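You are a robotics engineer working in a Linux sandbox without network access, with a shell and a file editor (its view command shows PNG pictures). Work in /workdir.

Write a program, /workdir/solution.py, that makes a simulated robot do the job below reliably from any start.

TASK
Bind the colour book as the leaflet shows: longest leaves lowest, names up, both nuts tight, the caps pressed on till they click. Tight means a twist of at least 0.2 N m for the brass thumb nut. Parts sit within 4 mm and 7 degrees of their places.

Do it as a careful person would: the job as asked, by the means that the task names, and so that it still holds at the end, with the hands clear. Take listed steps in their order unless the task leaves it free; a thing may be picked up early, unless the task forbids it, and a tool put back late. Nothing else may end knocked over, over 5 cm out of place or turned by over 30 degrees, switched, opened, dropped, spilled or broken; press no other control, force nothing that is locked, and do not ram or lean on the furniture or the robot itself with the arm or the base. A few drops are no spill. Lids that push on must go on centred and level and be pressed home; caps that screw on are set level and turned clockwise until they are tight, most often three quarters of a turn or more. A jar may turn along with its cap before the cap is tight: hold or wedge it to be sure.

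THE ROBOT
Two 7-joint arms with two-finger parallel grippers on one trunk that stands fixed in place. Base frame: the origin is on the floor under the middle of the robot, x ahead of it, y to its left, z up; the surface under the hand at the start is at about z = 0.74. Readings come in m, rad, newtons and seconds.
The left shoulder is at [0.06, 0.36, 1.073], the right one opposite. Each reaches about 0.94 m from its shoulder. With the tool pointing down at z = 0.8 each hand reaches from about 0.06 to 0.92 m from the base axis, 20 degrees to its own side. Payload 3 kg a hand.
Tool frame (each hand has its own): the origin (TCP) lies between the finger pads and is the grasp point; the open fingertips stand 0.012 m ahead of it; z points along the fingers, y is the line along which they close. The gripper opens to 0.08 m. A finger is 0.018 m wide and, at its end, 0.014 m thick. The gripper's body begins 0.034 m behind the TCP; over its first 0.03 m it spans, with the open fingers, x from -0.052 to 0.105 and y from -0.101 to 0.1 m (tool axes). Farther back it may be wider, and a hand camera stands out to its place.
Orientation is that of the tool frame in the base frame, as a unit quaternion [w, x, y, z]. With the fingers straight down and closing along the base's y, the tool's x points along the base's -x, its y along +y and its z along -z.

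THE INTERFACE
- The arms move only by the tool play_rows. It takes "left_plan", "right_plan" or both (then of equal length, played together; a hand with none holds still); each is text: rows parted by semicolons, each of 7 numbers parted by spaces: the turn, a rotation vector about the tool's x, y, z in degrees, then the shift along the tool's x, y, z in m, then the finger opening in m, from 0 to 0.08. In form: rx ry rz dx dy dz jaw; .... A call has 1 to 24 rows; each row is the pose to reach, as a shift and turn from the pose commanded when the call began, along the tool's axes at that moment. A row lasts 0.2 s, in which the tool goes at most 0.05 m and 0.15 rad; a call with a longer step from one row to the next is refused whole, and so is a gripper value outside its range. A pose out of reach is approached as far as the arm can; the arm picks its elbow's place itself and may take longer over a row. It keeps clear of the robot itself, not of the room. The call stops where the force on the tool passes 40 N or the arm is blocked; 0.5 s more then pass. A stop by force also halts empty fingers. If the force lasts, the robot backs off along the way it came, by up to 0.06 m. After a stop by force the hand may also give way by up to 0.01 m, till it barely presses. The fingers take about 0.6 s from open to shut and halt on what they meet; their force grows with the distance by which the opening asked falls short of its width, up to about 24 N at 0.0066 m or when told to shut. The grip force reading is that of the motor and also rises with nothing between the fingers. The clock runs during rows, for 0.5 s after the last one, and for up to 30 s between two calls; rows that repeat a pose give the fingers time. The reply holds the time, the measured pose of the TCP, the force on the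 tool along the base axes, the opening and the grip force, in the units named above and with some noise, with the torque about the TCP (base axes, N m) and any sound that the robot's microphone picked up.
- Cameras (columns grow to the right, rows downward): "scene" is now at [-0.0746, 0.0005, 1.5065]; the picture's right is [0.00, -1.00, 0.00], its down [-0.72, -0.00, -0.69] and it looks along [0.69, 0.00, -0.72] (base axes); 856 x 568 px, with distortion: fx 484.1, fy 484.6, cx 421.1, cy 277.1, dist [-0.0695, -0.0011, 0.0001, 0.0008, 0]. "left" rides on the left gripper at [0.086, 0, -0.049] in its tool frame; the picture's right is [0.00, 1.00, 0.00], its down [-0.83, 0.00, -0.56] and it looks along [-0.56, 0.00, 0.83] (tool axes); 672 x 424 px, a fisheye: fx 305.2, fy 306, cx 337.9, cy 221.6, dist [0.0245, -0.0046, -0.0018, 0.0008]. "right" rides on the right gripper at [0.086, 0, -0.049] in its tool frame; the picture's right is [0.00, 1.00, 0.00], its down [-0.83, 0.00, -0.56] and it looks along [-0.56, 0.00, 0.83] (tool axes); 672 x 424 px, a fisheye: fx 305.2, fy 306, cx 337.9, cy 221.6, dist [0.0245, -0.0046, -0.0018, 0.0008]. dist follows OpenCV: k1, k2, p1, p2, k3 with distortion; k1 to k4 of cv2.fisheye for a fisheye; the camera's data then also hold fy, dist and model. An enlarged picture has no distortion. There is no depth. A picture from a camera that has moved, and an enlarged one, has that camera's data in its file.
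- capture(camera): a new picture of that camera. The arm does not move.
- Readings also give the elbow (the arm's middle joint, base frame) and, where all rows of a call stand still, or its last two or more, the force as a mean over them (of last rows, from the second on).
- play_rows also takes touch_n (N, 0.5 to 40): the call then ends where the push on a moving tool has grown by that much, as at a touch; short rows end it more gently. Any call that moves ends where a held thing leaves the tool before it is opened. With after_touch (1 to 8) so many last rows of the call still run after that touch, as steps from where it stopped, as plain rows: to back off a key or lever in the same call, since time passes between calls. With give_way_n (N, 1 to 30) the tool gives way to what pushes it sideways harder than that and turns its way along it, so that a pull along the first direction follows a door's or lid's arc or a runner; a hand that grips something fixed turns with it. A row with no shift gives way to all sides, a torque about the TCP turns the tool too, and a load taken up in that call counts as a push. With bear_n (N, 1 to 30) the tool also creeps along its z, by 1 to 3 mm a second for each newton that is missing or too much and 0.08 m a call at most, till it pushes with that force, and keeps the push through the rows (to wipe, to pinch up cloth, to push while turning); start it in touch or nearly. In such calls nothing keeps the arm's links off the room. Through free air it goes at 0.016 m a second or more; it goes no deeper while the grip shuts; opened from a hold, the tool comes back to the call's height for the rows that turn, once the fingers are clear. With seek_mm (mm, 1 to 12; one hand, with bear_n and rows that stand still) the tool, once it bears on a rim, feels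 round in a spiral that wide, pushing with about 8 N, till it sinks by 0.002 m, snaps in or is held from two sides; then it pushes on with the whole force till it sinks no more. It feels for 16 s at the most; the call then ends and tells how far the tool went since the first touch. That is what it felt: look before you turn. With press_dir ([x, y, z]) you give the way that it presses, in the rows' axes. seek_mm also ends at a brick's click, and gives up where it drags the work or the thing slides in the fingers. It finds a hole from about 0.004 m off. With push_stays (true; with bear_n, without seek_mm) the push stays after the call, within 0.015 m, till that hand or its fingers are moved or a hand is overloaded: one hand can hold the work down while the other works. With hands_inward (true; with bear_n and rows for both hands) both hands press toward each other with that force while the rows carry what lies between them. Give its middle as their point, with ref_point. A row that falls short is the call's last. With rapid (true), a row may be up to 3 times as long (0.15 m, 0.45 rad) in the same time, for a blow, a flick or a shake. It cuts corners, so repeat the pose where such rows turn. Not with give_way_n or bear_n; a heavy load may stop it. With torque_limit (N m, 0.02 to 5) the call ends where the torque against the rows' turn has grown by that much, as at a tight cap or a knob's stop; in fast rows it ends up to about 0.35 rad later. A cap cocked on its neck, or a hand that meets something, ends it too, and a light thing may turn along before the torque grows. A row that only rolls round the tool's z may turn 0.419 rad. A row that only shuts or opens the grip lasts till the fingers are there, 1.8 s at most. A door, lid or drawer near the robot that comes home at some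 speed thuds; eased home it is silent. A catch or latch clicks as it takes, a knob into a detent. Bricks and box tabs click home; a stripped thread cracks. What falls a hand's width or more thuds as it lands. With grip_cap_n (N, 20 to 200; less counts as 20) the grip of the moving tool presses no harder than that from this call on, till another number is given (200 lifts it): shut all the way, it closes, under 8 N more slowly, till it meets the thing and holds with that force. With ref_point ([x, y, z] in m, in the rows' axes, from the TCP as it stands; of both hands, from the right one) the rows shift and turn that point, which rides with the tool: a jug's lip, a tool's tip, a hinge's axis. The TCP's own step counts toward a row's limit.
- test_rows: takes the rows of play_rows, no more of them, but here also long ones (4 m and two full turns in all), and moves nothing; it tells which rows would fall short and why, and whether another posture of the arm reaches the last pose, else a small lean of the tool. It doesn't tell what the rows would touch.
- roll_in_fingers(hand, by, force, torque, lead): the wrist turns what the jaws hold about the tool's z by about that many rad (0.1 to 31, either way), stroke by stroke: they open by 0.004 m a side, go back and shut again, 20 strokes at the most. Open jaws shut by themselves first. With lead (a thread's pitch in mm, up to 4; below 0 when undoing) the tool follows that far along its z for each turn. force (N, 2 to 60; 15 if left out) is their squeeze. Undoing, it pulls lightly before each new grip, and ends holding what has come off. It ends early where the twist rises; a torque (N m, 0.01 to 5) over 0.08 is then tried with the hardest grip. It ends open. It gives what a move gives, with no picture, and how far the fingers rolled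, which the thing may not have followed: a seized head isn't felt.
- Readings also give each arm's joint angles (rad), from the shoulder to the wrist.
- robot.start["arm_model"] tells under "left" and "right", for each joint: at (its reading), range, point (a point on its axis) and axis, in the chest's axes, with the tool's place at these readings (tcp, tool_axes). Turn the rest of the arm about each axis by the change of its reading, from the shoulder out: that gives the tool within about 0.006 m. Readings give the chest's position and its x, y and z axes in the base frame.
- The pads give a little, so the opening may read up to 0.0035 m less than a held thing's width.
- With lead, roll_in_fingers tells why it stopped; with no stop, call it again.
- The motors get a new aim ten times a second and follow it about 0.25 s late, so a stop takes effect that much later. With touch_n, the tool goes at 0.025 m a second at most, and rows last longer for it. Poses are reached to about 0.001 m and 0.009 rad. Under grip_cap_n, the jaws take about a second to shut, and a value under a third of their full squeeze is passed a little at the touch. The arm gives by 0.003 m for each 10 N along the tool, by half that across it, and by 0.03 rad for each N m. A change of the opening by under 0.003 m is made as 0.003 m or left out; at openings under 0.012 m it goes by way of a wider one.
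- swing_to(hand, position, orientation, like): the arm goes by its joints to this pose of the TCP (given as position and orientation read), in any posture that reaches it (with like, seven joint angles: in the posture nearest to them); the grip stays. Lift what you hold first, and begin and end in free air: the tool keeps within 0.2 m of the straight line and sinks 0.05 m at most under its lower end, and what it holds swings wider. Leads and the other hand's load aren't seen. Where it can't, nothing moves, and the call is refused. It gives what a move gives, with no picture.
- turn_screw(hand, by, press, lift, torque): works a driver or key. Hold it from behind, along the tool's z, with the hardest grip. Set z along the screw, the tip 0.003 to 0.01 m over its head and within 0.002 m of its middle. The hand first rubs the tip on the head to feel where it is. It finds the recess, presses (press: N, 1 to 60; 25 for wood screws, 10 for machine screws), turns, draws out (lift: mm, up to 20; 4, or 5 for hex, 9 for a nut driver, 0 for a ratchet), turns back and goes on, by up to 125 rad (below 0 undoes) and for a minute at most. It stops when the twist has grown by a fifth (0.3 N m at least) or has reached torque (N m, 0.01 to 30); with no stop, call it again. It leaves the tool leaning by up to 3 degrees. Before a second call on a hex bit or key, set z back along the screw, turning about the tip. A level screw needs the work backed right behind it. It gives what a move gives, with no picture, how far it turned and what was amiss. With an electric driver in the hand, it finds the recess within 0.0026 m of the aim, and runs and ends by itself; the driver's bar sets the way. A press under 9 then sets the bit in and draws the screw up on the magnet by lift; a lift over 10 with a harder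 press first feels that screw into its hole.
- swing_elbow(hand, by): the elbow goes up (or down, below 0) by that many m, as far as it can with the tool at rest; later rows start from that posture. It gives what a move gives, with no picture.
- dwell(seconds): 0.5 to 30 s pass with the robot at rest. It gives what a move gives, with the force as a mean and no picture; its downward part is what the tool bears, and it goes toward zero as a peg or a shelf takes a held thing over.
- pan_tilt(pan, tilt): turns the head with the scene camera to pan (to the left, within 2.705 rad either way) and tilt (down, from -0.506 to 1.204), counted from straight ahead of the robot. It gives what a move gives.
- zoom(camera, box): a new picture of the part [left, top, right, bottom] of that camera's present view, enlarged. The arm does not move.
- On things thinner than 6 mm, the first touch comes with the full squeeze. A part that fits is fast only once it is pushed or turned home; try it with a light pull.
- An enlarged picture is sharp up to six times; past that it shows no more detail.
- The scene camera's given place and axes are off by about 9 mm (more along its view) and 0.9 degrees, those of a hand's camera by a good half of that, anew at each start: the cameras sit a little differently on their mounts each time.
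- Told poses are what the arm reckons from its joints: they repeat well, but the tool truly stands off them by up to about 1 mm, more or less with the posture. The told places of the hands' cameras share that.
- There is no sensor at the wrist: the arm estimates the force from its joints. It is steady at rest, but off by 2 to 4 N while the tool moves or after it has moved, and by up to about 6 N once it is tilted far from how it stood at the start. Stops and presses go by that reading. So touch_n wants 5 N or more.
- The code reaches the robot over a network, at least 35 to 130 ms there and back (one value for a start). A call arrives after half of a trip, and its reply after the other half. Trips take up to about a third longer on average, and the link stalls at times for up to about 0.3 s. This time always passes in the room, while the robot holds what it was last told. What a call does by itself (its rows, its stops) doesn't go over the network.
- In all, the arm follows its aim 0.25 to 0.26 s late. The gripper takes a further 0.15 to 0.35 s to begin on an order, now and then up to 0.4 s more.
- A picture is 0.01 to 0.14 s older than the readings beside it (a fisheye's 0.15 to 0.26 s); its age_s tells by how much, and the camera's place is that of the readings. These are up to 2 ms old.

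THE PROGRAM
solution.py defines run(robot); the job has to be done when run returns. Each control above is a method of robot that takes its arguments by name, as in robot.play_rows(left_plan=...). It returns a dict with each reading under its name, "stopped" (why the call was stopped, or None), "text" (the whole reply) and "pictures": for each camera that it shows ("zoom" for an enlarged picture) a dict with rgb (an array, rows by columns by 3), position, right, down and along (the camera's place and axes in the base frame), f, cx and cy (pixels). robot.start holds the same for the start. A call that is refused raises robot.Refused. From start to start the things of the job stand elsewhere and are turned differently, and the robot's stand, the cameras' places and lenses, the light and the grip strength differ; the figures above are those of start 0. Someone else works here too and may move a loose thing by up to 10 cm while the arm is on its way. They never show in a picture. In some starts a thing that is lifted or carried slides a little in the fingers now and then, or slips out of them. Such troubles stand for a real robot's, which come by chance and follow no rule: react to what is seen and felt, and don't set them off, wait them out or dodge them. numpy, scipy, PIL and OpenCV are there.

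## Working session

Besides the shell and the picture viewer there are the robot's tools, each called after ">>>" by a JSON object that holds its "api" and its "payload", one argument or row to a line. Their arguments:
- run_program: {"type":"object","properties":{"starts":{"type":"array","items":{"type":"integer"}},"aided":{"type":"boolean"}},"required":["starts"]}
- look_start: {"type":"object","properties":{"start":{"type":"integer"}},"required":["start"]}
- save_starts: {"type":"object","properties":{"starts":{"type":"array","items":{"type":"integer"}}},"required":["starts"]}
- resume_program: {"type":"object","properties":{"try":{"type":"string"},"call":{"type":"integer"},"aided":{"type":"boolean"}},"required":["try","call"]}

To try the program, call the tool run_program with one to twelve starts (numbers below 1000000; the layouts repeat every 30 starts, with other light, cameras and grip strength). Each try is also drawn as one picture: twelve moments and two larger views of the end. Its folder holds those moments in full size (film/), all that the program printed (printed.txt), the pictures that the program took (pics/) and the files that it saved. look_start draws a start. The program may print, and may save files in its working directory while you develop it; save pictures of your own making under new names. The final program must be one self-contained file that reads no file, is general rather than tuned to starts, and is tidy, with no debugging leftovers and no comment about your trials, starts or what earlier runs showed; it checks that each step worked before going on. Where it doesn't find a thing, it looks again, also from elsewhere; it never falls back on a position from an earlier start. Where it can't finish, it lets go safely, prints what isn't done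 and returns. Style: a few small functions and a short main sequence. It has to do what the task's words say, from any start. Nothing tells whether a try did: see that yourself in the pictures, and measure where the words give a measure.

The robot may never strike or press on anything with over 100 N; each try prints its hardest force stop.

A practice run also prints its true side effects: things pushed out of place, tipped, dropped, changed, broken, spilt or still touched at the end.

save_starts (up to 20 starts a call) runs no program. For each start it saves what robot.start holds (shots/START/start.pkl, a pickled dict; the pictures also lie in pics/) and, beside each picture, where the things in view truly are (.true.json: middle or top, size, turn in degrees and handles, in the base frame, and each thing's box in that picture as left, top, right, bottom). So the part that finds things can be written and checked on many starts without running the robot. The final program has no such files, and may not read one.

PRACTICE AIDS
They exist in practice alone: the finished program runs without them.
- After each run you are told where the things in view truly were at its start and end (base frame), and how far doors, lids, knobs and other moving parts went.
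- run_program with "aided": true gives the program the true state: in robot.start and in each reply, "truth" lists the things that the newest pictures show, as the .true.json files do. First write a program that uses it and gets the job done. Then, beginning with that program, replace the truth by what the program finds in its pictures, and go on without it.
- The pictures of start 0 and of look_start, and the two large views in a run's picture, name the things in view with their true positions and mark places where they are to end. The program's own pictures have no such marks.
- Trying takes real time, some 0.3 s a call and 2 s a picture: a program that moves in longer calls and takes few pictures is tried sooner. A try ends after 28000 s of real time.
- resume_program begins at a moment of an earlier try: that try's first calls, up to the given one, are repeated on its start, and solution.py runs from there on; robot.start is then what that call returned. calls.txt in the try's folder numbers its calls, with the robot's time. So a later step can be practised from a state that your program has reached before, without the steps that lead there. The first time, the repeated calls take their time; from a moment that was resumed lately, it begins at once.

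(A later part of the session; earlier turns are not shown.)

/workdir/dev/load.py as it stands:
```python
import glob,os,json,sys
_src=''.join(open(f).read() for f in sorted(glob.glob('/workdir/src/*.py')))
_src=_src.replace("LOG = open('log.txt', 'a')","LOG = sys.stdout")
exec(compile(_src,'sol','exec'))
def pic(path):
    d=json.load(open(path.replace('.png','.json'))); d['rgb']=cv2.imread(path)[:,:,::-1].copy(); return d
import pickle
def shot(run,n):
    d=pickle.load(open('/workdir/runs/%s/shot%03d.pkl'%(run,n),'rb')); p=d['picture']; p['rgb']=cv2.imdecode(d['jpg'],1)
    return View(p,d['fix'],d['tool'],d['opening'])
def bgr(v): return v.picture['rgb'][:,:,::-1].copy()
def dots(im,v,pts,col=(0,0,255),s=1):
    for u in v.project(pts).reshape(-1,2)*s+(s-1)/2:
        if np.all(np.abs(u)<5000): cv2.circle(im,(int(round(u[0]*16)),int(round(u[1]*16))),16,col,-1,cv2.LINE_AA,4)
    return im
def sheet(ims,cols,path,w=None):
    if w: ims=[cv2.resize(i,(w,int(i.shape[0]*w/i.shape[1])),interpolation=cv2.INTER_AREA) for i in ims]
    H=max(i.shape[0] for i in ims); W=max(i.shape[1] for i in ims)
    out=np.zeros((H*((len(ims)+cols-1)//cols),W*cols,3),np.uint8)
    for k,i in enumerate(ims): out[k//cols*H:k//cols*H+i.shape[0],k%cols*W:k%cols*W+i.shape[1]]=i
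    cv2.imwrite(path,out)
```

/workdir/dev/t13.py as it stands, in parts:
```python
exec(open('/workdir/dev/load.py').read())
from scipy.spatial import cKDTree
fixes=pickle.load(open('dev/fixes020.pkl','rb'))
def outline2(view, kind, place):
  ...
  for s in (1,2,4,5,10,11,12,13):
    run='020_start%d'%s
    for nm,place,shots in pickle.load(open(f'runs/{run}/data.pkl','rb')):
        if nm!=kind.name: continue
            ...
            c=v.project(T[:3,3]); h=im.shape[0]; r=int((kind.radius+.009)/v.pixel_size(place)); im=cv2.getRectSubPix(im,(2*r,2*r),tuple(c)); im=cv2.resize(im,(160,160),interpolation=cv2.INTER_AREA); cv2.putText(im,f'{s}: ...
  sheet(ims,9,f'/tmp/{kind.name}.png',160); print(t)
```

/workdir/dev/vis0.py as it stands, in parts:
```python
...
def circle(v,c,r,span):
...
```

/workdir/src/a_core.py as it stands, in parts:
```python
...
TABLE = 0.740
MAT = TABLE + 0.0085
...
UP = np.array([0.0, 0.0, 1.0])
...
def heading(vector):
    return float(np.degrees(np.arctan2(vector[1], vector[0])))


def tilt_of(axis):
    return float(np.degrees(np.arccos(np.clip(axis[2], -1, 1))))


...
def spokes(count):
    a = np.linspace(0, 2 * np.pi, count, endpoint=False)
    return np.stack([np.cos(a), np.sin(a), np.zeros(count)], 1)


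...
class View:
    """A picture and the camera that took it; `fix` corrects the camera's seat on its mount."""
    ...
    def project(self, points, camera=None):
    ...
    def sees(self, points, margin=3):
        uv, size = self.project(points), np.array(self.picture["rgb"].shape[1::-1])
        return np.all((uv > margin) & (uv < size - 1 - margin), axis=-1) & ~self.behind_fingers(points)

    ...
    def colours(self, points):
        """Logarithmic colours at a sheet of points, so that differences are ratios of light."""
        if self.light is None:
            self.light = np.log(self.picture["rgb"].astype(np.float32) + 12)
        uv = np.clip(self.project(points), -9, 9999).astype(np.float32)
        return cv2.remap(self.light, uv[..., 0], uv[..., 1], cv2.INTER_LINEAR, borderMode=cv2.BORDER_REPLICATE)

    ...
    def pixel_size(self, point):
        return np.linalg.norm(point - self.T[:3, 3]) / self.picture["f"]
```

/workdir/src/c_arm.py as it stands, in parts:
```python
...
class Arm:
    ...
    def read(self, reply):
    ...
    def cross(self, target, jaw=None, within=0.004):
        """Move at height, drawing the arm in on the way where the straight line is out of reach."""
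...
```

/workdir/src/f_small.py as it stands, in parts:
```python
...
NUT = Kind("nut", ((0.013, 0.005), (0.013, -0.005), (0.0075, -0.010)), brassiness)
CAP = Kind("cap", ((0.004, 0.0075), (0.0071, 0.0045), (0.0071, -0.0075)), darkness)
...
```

View /tmp/s.png

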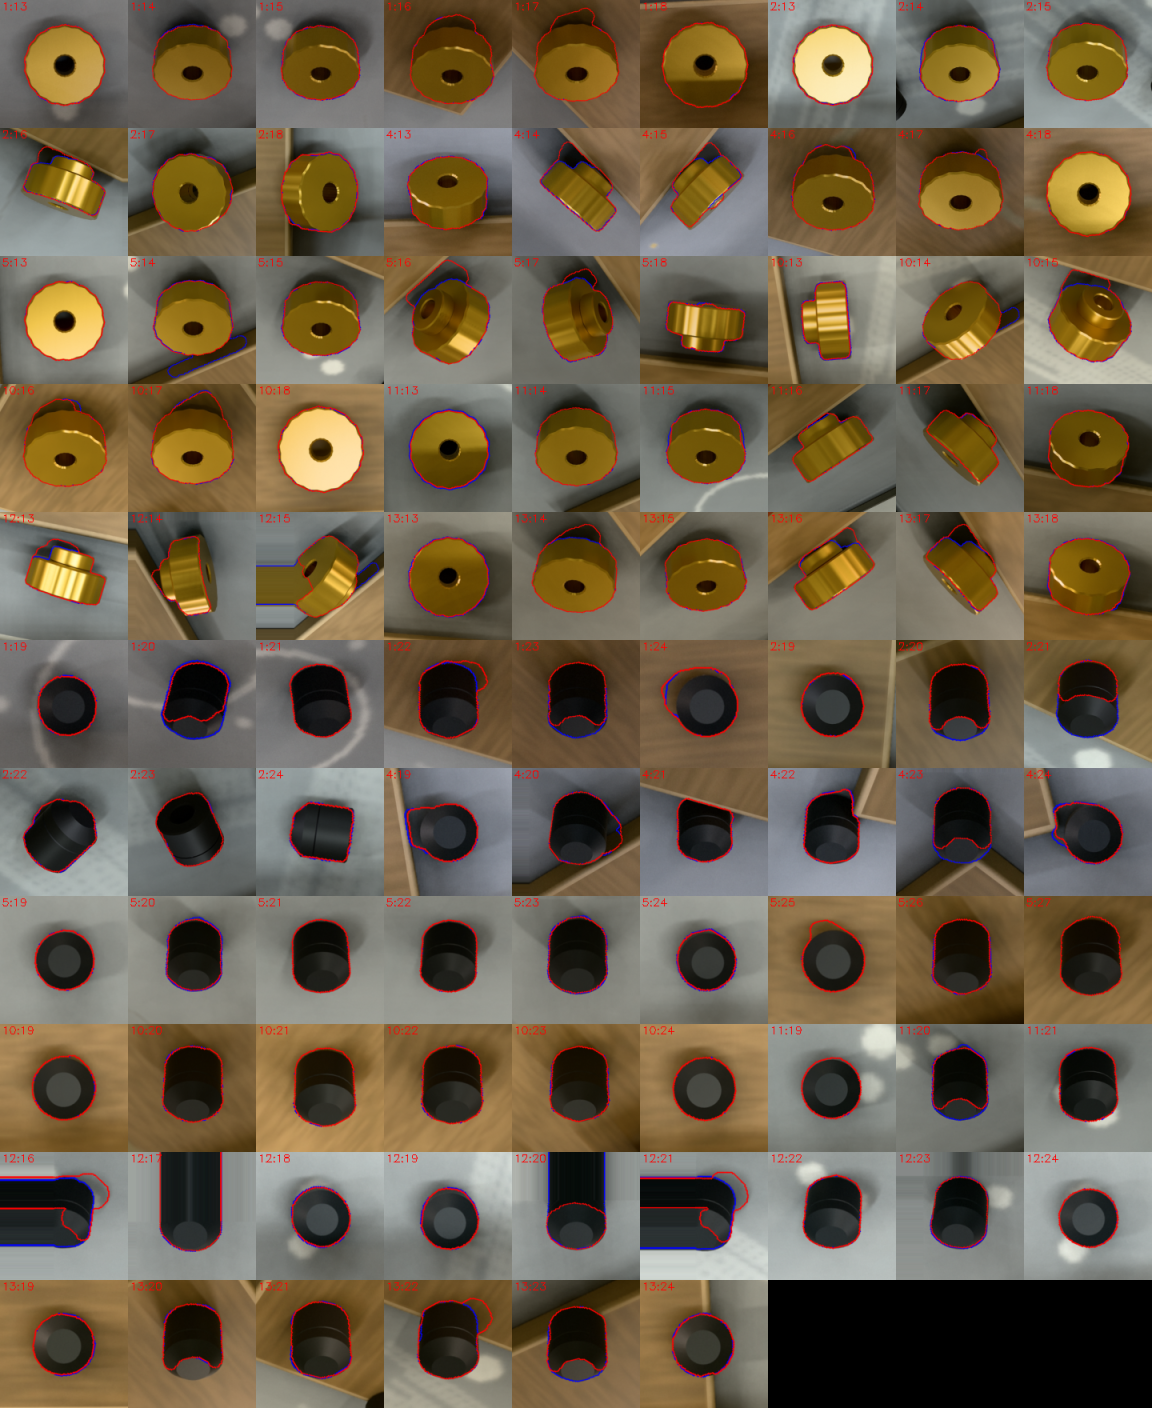

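```bash
cd /workdir && cat > dev/t14.py <<'E'
exec(open('/workdir/dev/load.py').read())
fixes=pickle.load(open('dev/fixes020.pkl','rb'))
# rims: radius, height, flat face looks (+1 up, -1 down), has outer wall
RIMS={'nut':((0.0127,0.005,1,1),(0.0127,-0.005,-1,1),(0.0075,-0.010,-1,0),(0.0036,0.005,1,0),(0.0036,-0.010,-1,0)),
      'cap':((0.004,0.0075,1,0),(0.0071,0.0045,1,1),(0.0071,-0.0075,-1,1),(0.0033,-0.0075,-1,0))}
def unit(v): return v/(np.linalg.norm(v,axis=-1,keepdims=True)+1e-9)
class EdgeMap:
    STEP=0.00025; HALF=128
    def __init__(self, view, place):
        self.eye=view.T[:3,3]; self.range=np.linalg.norm(place-self.eye)
        self.facing=Rotation.align_vectors([place-self.eye],[UP])[0].as_matrix()
        ticks=np.arange(-self.HALF,self.HALF)*self.STEP
        points=place+np.stack(np.broadcast_arrays(ticks[:,None],ticks,0.0),-1)@self.facing.T
        du,dv=np.gradient(cv2.GaussianBlur(view.colours(points),(0,0),0.8),axis=(0,1))
        slopes=np.array([np.linalg.norm(du*n[0]+dv*n[1],axis=2) for n in spokes(16)[:8]])
        self.sharp=np.tanh(np.maximum(slopes-0.7*np.roll(slopes,4,0),0)/SCALE)*view.sees(points)
    def spread(self, blur):
        k=blur/self.STEP
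        self.maps=ndimage.gaussian_filter(ndimage.maximum_filter(self.sharp,(1,int(k)|1,int(k)|1)),(0,k/2,k/2))
    def pixels(self,p):
        X=(p-self.eye)@self.facing
        return X[...,:2]/X[...,2:]*self.range/self.STEP+self.HALF
    def support(self, points, tangents):
        uv=self.pixels(points); run=self.pixels(points+1e-4*tangents)-uv
        b=np.round(np.arctan2(-run[...,0],run[...,1])/np.pi*8).astype(int)%8
        i=np.clip(np.round(uv).astype(int),0,2*self.HALF-1)
        return self.maps[b,i[...,0],i[...,1]]
def edges_of(kind,middles,axes,eye):
    sight=unit(eye-middles); u=unit(np.cross(axes,sight)); v=np.cross(u,axes)
    facing=(axes*sight).sum(1)[:,None]
    m,a,u,v=(w[:,None] for w in (middles,axes,u,v))
    P,Tn,W=[],[],[]
    for r,h,face,wall in RIMS[kind.name]:
        c,s=spokes(int(8+r*1200))[:,:2].T
        P.append(m+h*a+r*(c[:,None]*u+s[:,None]*v)); Tn.append(c[:,None]*v-s[:,None]*u)
        W.append((face*facing>0.15)|((s>0.05)&bool(wall)&(face*facing>-0.9)))
    (r,top),(_,low)=[x[:2] for x in RIMS[kind.name] if x[3]]
    for side in (-1,1):
        h=np.linspace(low,top,7)[1:-1,None]
        P.append(m+h*a+side*r*u); Tn.append(a+0*h); W.append((np.abs(facing)<0.9)&np.ones(5,bool))
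    return np.hstack(P),np.hstack(Tn),np.hstack(W)
def score(maps,kind,middles,axes):
    tot=0
    for em in maps:
        P,Tn,W=edges_of(kind,middles,axes,em.eye)
        tot=tot+(em.support(P,Tn)*W).sum(1)/(W.sum(1)+PAD)
    return tot/len(maps)
def depth_of(kind,axes):
    return np.max([r*np.hypot(axes[:,0],axes[:,1])-h*axes[:,2] for r,h,*_ in RIMS[kind.name]],axis=0)
def fit_rims(views,kind,place,n=6000):
    maps=[EdgeMap(v,place) for v in views]; rng=np.random.default_rng(0)
    axes=unit(rng.normal(size=(n,3))); axes[:n//6]=UP; axes[n//6:n//4]=-UP
    middles=place+rng.uniform(-.007,.007,(n,3)); middles[:,2]=rng.choice([TABLE,MAT],n)+.0005+depth_of(kind,axes)
    for em in maps: em.spread(.0015)
    sc=score(maps,kind,middles,axes)
    for blur,keep in ((.0015,200),(.0011,120),(.0008,60),(.0006,30),(.0004,15),(.0003,8),(.0003,4)):
        for em in maps: em.spread(blur)
        k=np.argsort(-sc)[:keep]; m=max(20,1200//keep)
        noise=rng.normal(size=(2,keep,m,3))*blur*.6; noise[:,:,0]=0
        middles=(middles[k][:,None]+noise[0]).reshape(-1,3); axes=unit(axes[k][:,None]+noise[1]/kind.radius).reshape(-1,3)
        s=score(maps,kind,middles,axes).reshape(keep,m); b=np.arange(keep)*m+s.argmax(1)
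        middles,axes,sc=middles[b],axes[b],s.max(1)
        if keep==30: fit_rims.alt=[(round(float(x),2),round(tilt_of(a))) for x,a in sorted(zip(sc,axes),key=lambda i:-i[0])]
    b=sc.argmax()
    return middles[b],axes[b],sc[b],maps
SCALE=float(sys.argv[1]); PAD=10
rng=np.random.default_rng(1)
for kind in (NUT,CAP):
  ims=[]
  for s in (1,2,4,5,10,11,12,13):
    run='020_start%d'%s
    for nm,place,shots in pickle.load(open(f'runs/{run}/data.pkl','rb')):
        if nm!=kind.name: continue
        vs=[shot(run,n) for n in shots]; vs=[View(v.picture,fixes[run],v.tool,v.opening) for v in vs]
        if s==12: place=place+[-.006,-.009,0]
        t=time.time(); m,a,sc,maps=fit_rims(vs,kind,place)
        c=fit_rims.alt; alt=[x for x in c if abs(x[1]-c[0][1])>25][:1]
        print(s,nm,m.round(4),((m-place)[:2]*1e3).round(),'tilt %.0f to %.0f low %.4f score %.2f'%(tilt_of(a),heading(a),m[2]-depth_of(kind,a[None])[0],sc),c[0],alt,'%.1fs'%(time.time()-t))
        for v,n in zip(vs,shots):
            im=bgr(v); P,_,W=edges_of(kind,m[None],a[None],v.T[:3,3])
            for u in v.project(P[W]): cv2.circle(im,(int(u[0]),int(u[1])),4,(0,0,255),-1)
            c=v.project(m); r=int((kind.radius+.007)/v.pixel_size(place)); im=cv2.getRectSubPix(im,(2*r,2*r),tuple(c)); im=cv2.resize(im,(128,128),interpolation=cv2.INTER_AREA); cv2.putText(im,f'{s}:{n}',(2,12),0,.45,(0,0,255),1); ims.append(im)
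  sheet(ims,12,f'/tmp/{kind.name}.png')
cv2.imwrite('/tmp/s.png',np.vstack([cv2.imread('/tmp/nut.png'),cv2.imread('/tmp/cap.png')]))
E
python3 dev/t14.py 0.06
```

```text
1 nut [ 0.7553 -0.4872  0.7513] [ 1. -2.] tilt 2 to 165 low 0.7410 score 0.77 (0.81, 1) [] 1.2s
1 nut [ 0.8701 -0.3961  0.7603] [-5. -1.] tilt 1 to -33 low 0.7502 score 0.62 (0.73, 1) [] 1.2s
2 nut [ 0.6621 -0.3762  0.7505] [-7.  1.] tilt 2 to -141 low 0.7402 score 0.76 (0.8, 1) [] 1.2s
2 nut [ 0.8598 -0.3403  0.7532] [2. 8.] tilt 44 to -91 low 0.7408 score 0.73 (0.75, 42) [(0.55, 16)] 1.2s
4 nut [ 0.8989 -0.3905  0.7541] [ 4. -2.] tilt 52 to 1 low 0.7410 score 0.67 (0.74, 50) [(0.71, 128)] 1.3s
4 nut [ 0.7794 -0.4335  0.7598] [-4. -1.] tilt 1 to -138 low 0.7497 score 0.75 (0.8, 0) [] 1.2s
5 nut [ 0.7159 -0.4043  0.7508] [ 2. -2.] tilt 2 to 172 low 0.7406 score 0.75 (0.8, 1) [] 1.2s
5 nut [ 0.906  -0.265   0.7536] [-3.  3.] tilt 89 to -3 low 0.7409 score 0.66 (0.76, 94) [(0.58, 142)] 1.2s
10 nut [ 0.6283 -0.4469  0.7538] [2. 3.] tilt 93 to -97 low 0.7408 score 0.64 (0.73, 96) [(0.58, 170)] 1.2s
10 nut [ 0.5757 -0.3771  0.76  ] [2. 0.] tilt 1 to -173 low 0.7499 score 0.73 (0.78, 1) [] 1.2s
11 nut [ 0.8602 -0.416   0.7513] [-3. -5.] tilt 2 to -165 low 0.7410 score 0.70 (0.77, 3) [] 1.2s
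11 nut [ 0.9007 -0.1972  0.7535] [2. 2.] tilt 45 to -0 low 0.7410 score 0.73 (0.77, 43) [(0.69, 135)] 1.1s
12 nut [ 0.5338 -0.2748  0.7544] [2. 1.] tilt 89 to 174 low 0.7416 score 0.59 (0.7, 89) [(0.57, 143)] 1.1s
13 nut [ 0.9121 -0.2911  0.7507] [ 1. -4.] tilt 2 to 116 low 0.7405 score 0.72 (0.8, 2) [] 1.1s
13 nut [ 0.8995 -0.2097  0.754 ] [3. 0.] tilt 48 to -1 low 0.7413 score 0.73 (0.77, 45) [(0.69, 130)] 1.2s
1 cap [ 0.9114 -0.4823  0.7487] [  2. -10.] tilt 3 to -77 low 0.7408 score 0.62 (0.72, 2) [(0.62, 178)] 0.9s
1 cap [ 0.5774 -0.4066  0.7575] [4. 0.] tilt 2 to -55 low 0.7498 score 0.70 (0.75, 1) [] 0.9s
1 cap [ 0.712  -0.2504  0.7583] [-3.  2.] tilt 88 to -1 low 0.7510 score 0.39 (0.49, 90) [(0.47, 116)] 0.9s
2 cap [ 0.6506 -0.3136  0.757 ] [-4. -0.] tilt 1 to 129 low 0.7494 score 0.73 (0.76, 0) [] 0.9s
2 cap [ 0.6973 -0.372   0.7481] [-7.  4.] tilt 91 to 80 low 0.7409 score 0.69 (0.72, 87) [(0.63, 22)] 0.9s
2 cap [ 0.8353 -0.0761  0.7587] [1. 4.] tilt 89 to 3 low 0.7516 score 0.38 (0.45, 99) [(0.42, 64)] 0.9s
4 cap [ 0.817  -0.4888  0.7486] [10. -8.] tilt 2 to -34 low 0.7409 score 0.67 (0.71, 6) [(0.58, 32)] 0.9s
4 cap [ 0.5465 -0.4869  0.7486] [-5. -6.] tilt 5 to -114 low 0.7405 score 0.59 (0.71, 2) [] 0.9s
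5 cap [ 0.7683 -0.4336  0.7485] [7. 3.] tilt 3 to -81 low 0.7406 score 0.71 (0.75, 2) [] 0.9s
5 cap [ 0.7685 -0.4336  0.7484] [-4. -8.] tilt 3 to -107 low 0.7406 score 0.70 (0.75, 1) [(0.62, 177)] 0.9s
5 cap [ 0.6535 -0.313   0.7574] [1. 3.] tilt 2 to -73 low 0.7496 score 0.65 (0.73, 1) [] 0.9s
10 cap [ 0.7445 -0.3754  0.757 ] [3. 1.] tilt 2 to -118 low 0.7492 score 0.62 (0.69, 3) [] 0.9s
10 cap [ 0.6881 -0.3642  0.7575] [1. 2.] tilt 5 to -50 low 0.7494 score 0.57 (0.67, 2) [] 0.9s
10 cap [ 0.7102 -0.2521  0.7586] [-6.  3.] tilt 89 to 2 low 0.7514 score 0.37 (0.45, 89) [(0.43, 123)] 0.9s
11 cap [ 0.727  -0.4223  0.7491] [5. 2.] tilt 1 to 53 low 0.7415 score 0.76 (0.78, 2) [] 0.9s
11 cap [ 0.7398 -0.2774  0.7563] [-4.  3.] tilt 95 to -91 low 0.7488 score 0.39 (0.47, 97) [(0.44, 52)] 0.9s
12 cap [ 0.7332 -0.4358  0.7484] [-6. -9.] tilt 1 to -51 low 0.7407 score 0.51 (0.54, 2) [(0.44, 39)] 0.8s
12 cap [ 0.6546 -0.4151  0.7486] [-10.   0.] tilt 2 to -104 low 0.7409 score 0.57 (0.59, 3) [(0.45, 169)] 0.8s
12 cap [ 0.7334 -0.4361  0.7479] [ 6. -1.] tilt 0 to -10 low 0.7404 score 0.73 (0.76, 1) [] 0.9s
13 cap [ 0.5684 -0.3586  0.7576] [0. 2.] tilt 1 to 158 low 0.7500 score 0.74 (0.77, 2) [] 0.8s
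13 cap [ 0.6021 -0.3775  0.7579] [-1.  3.] tilt 1 to -74 low 0.7503 score 0.73 (0.76, 2) [] 0.8s
```

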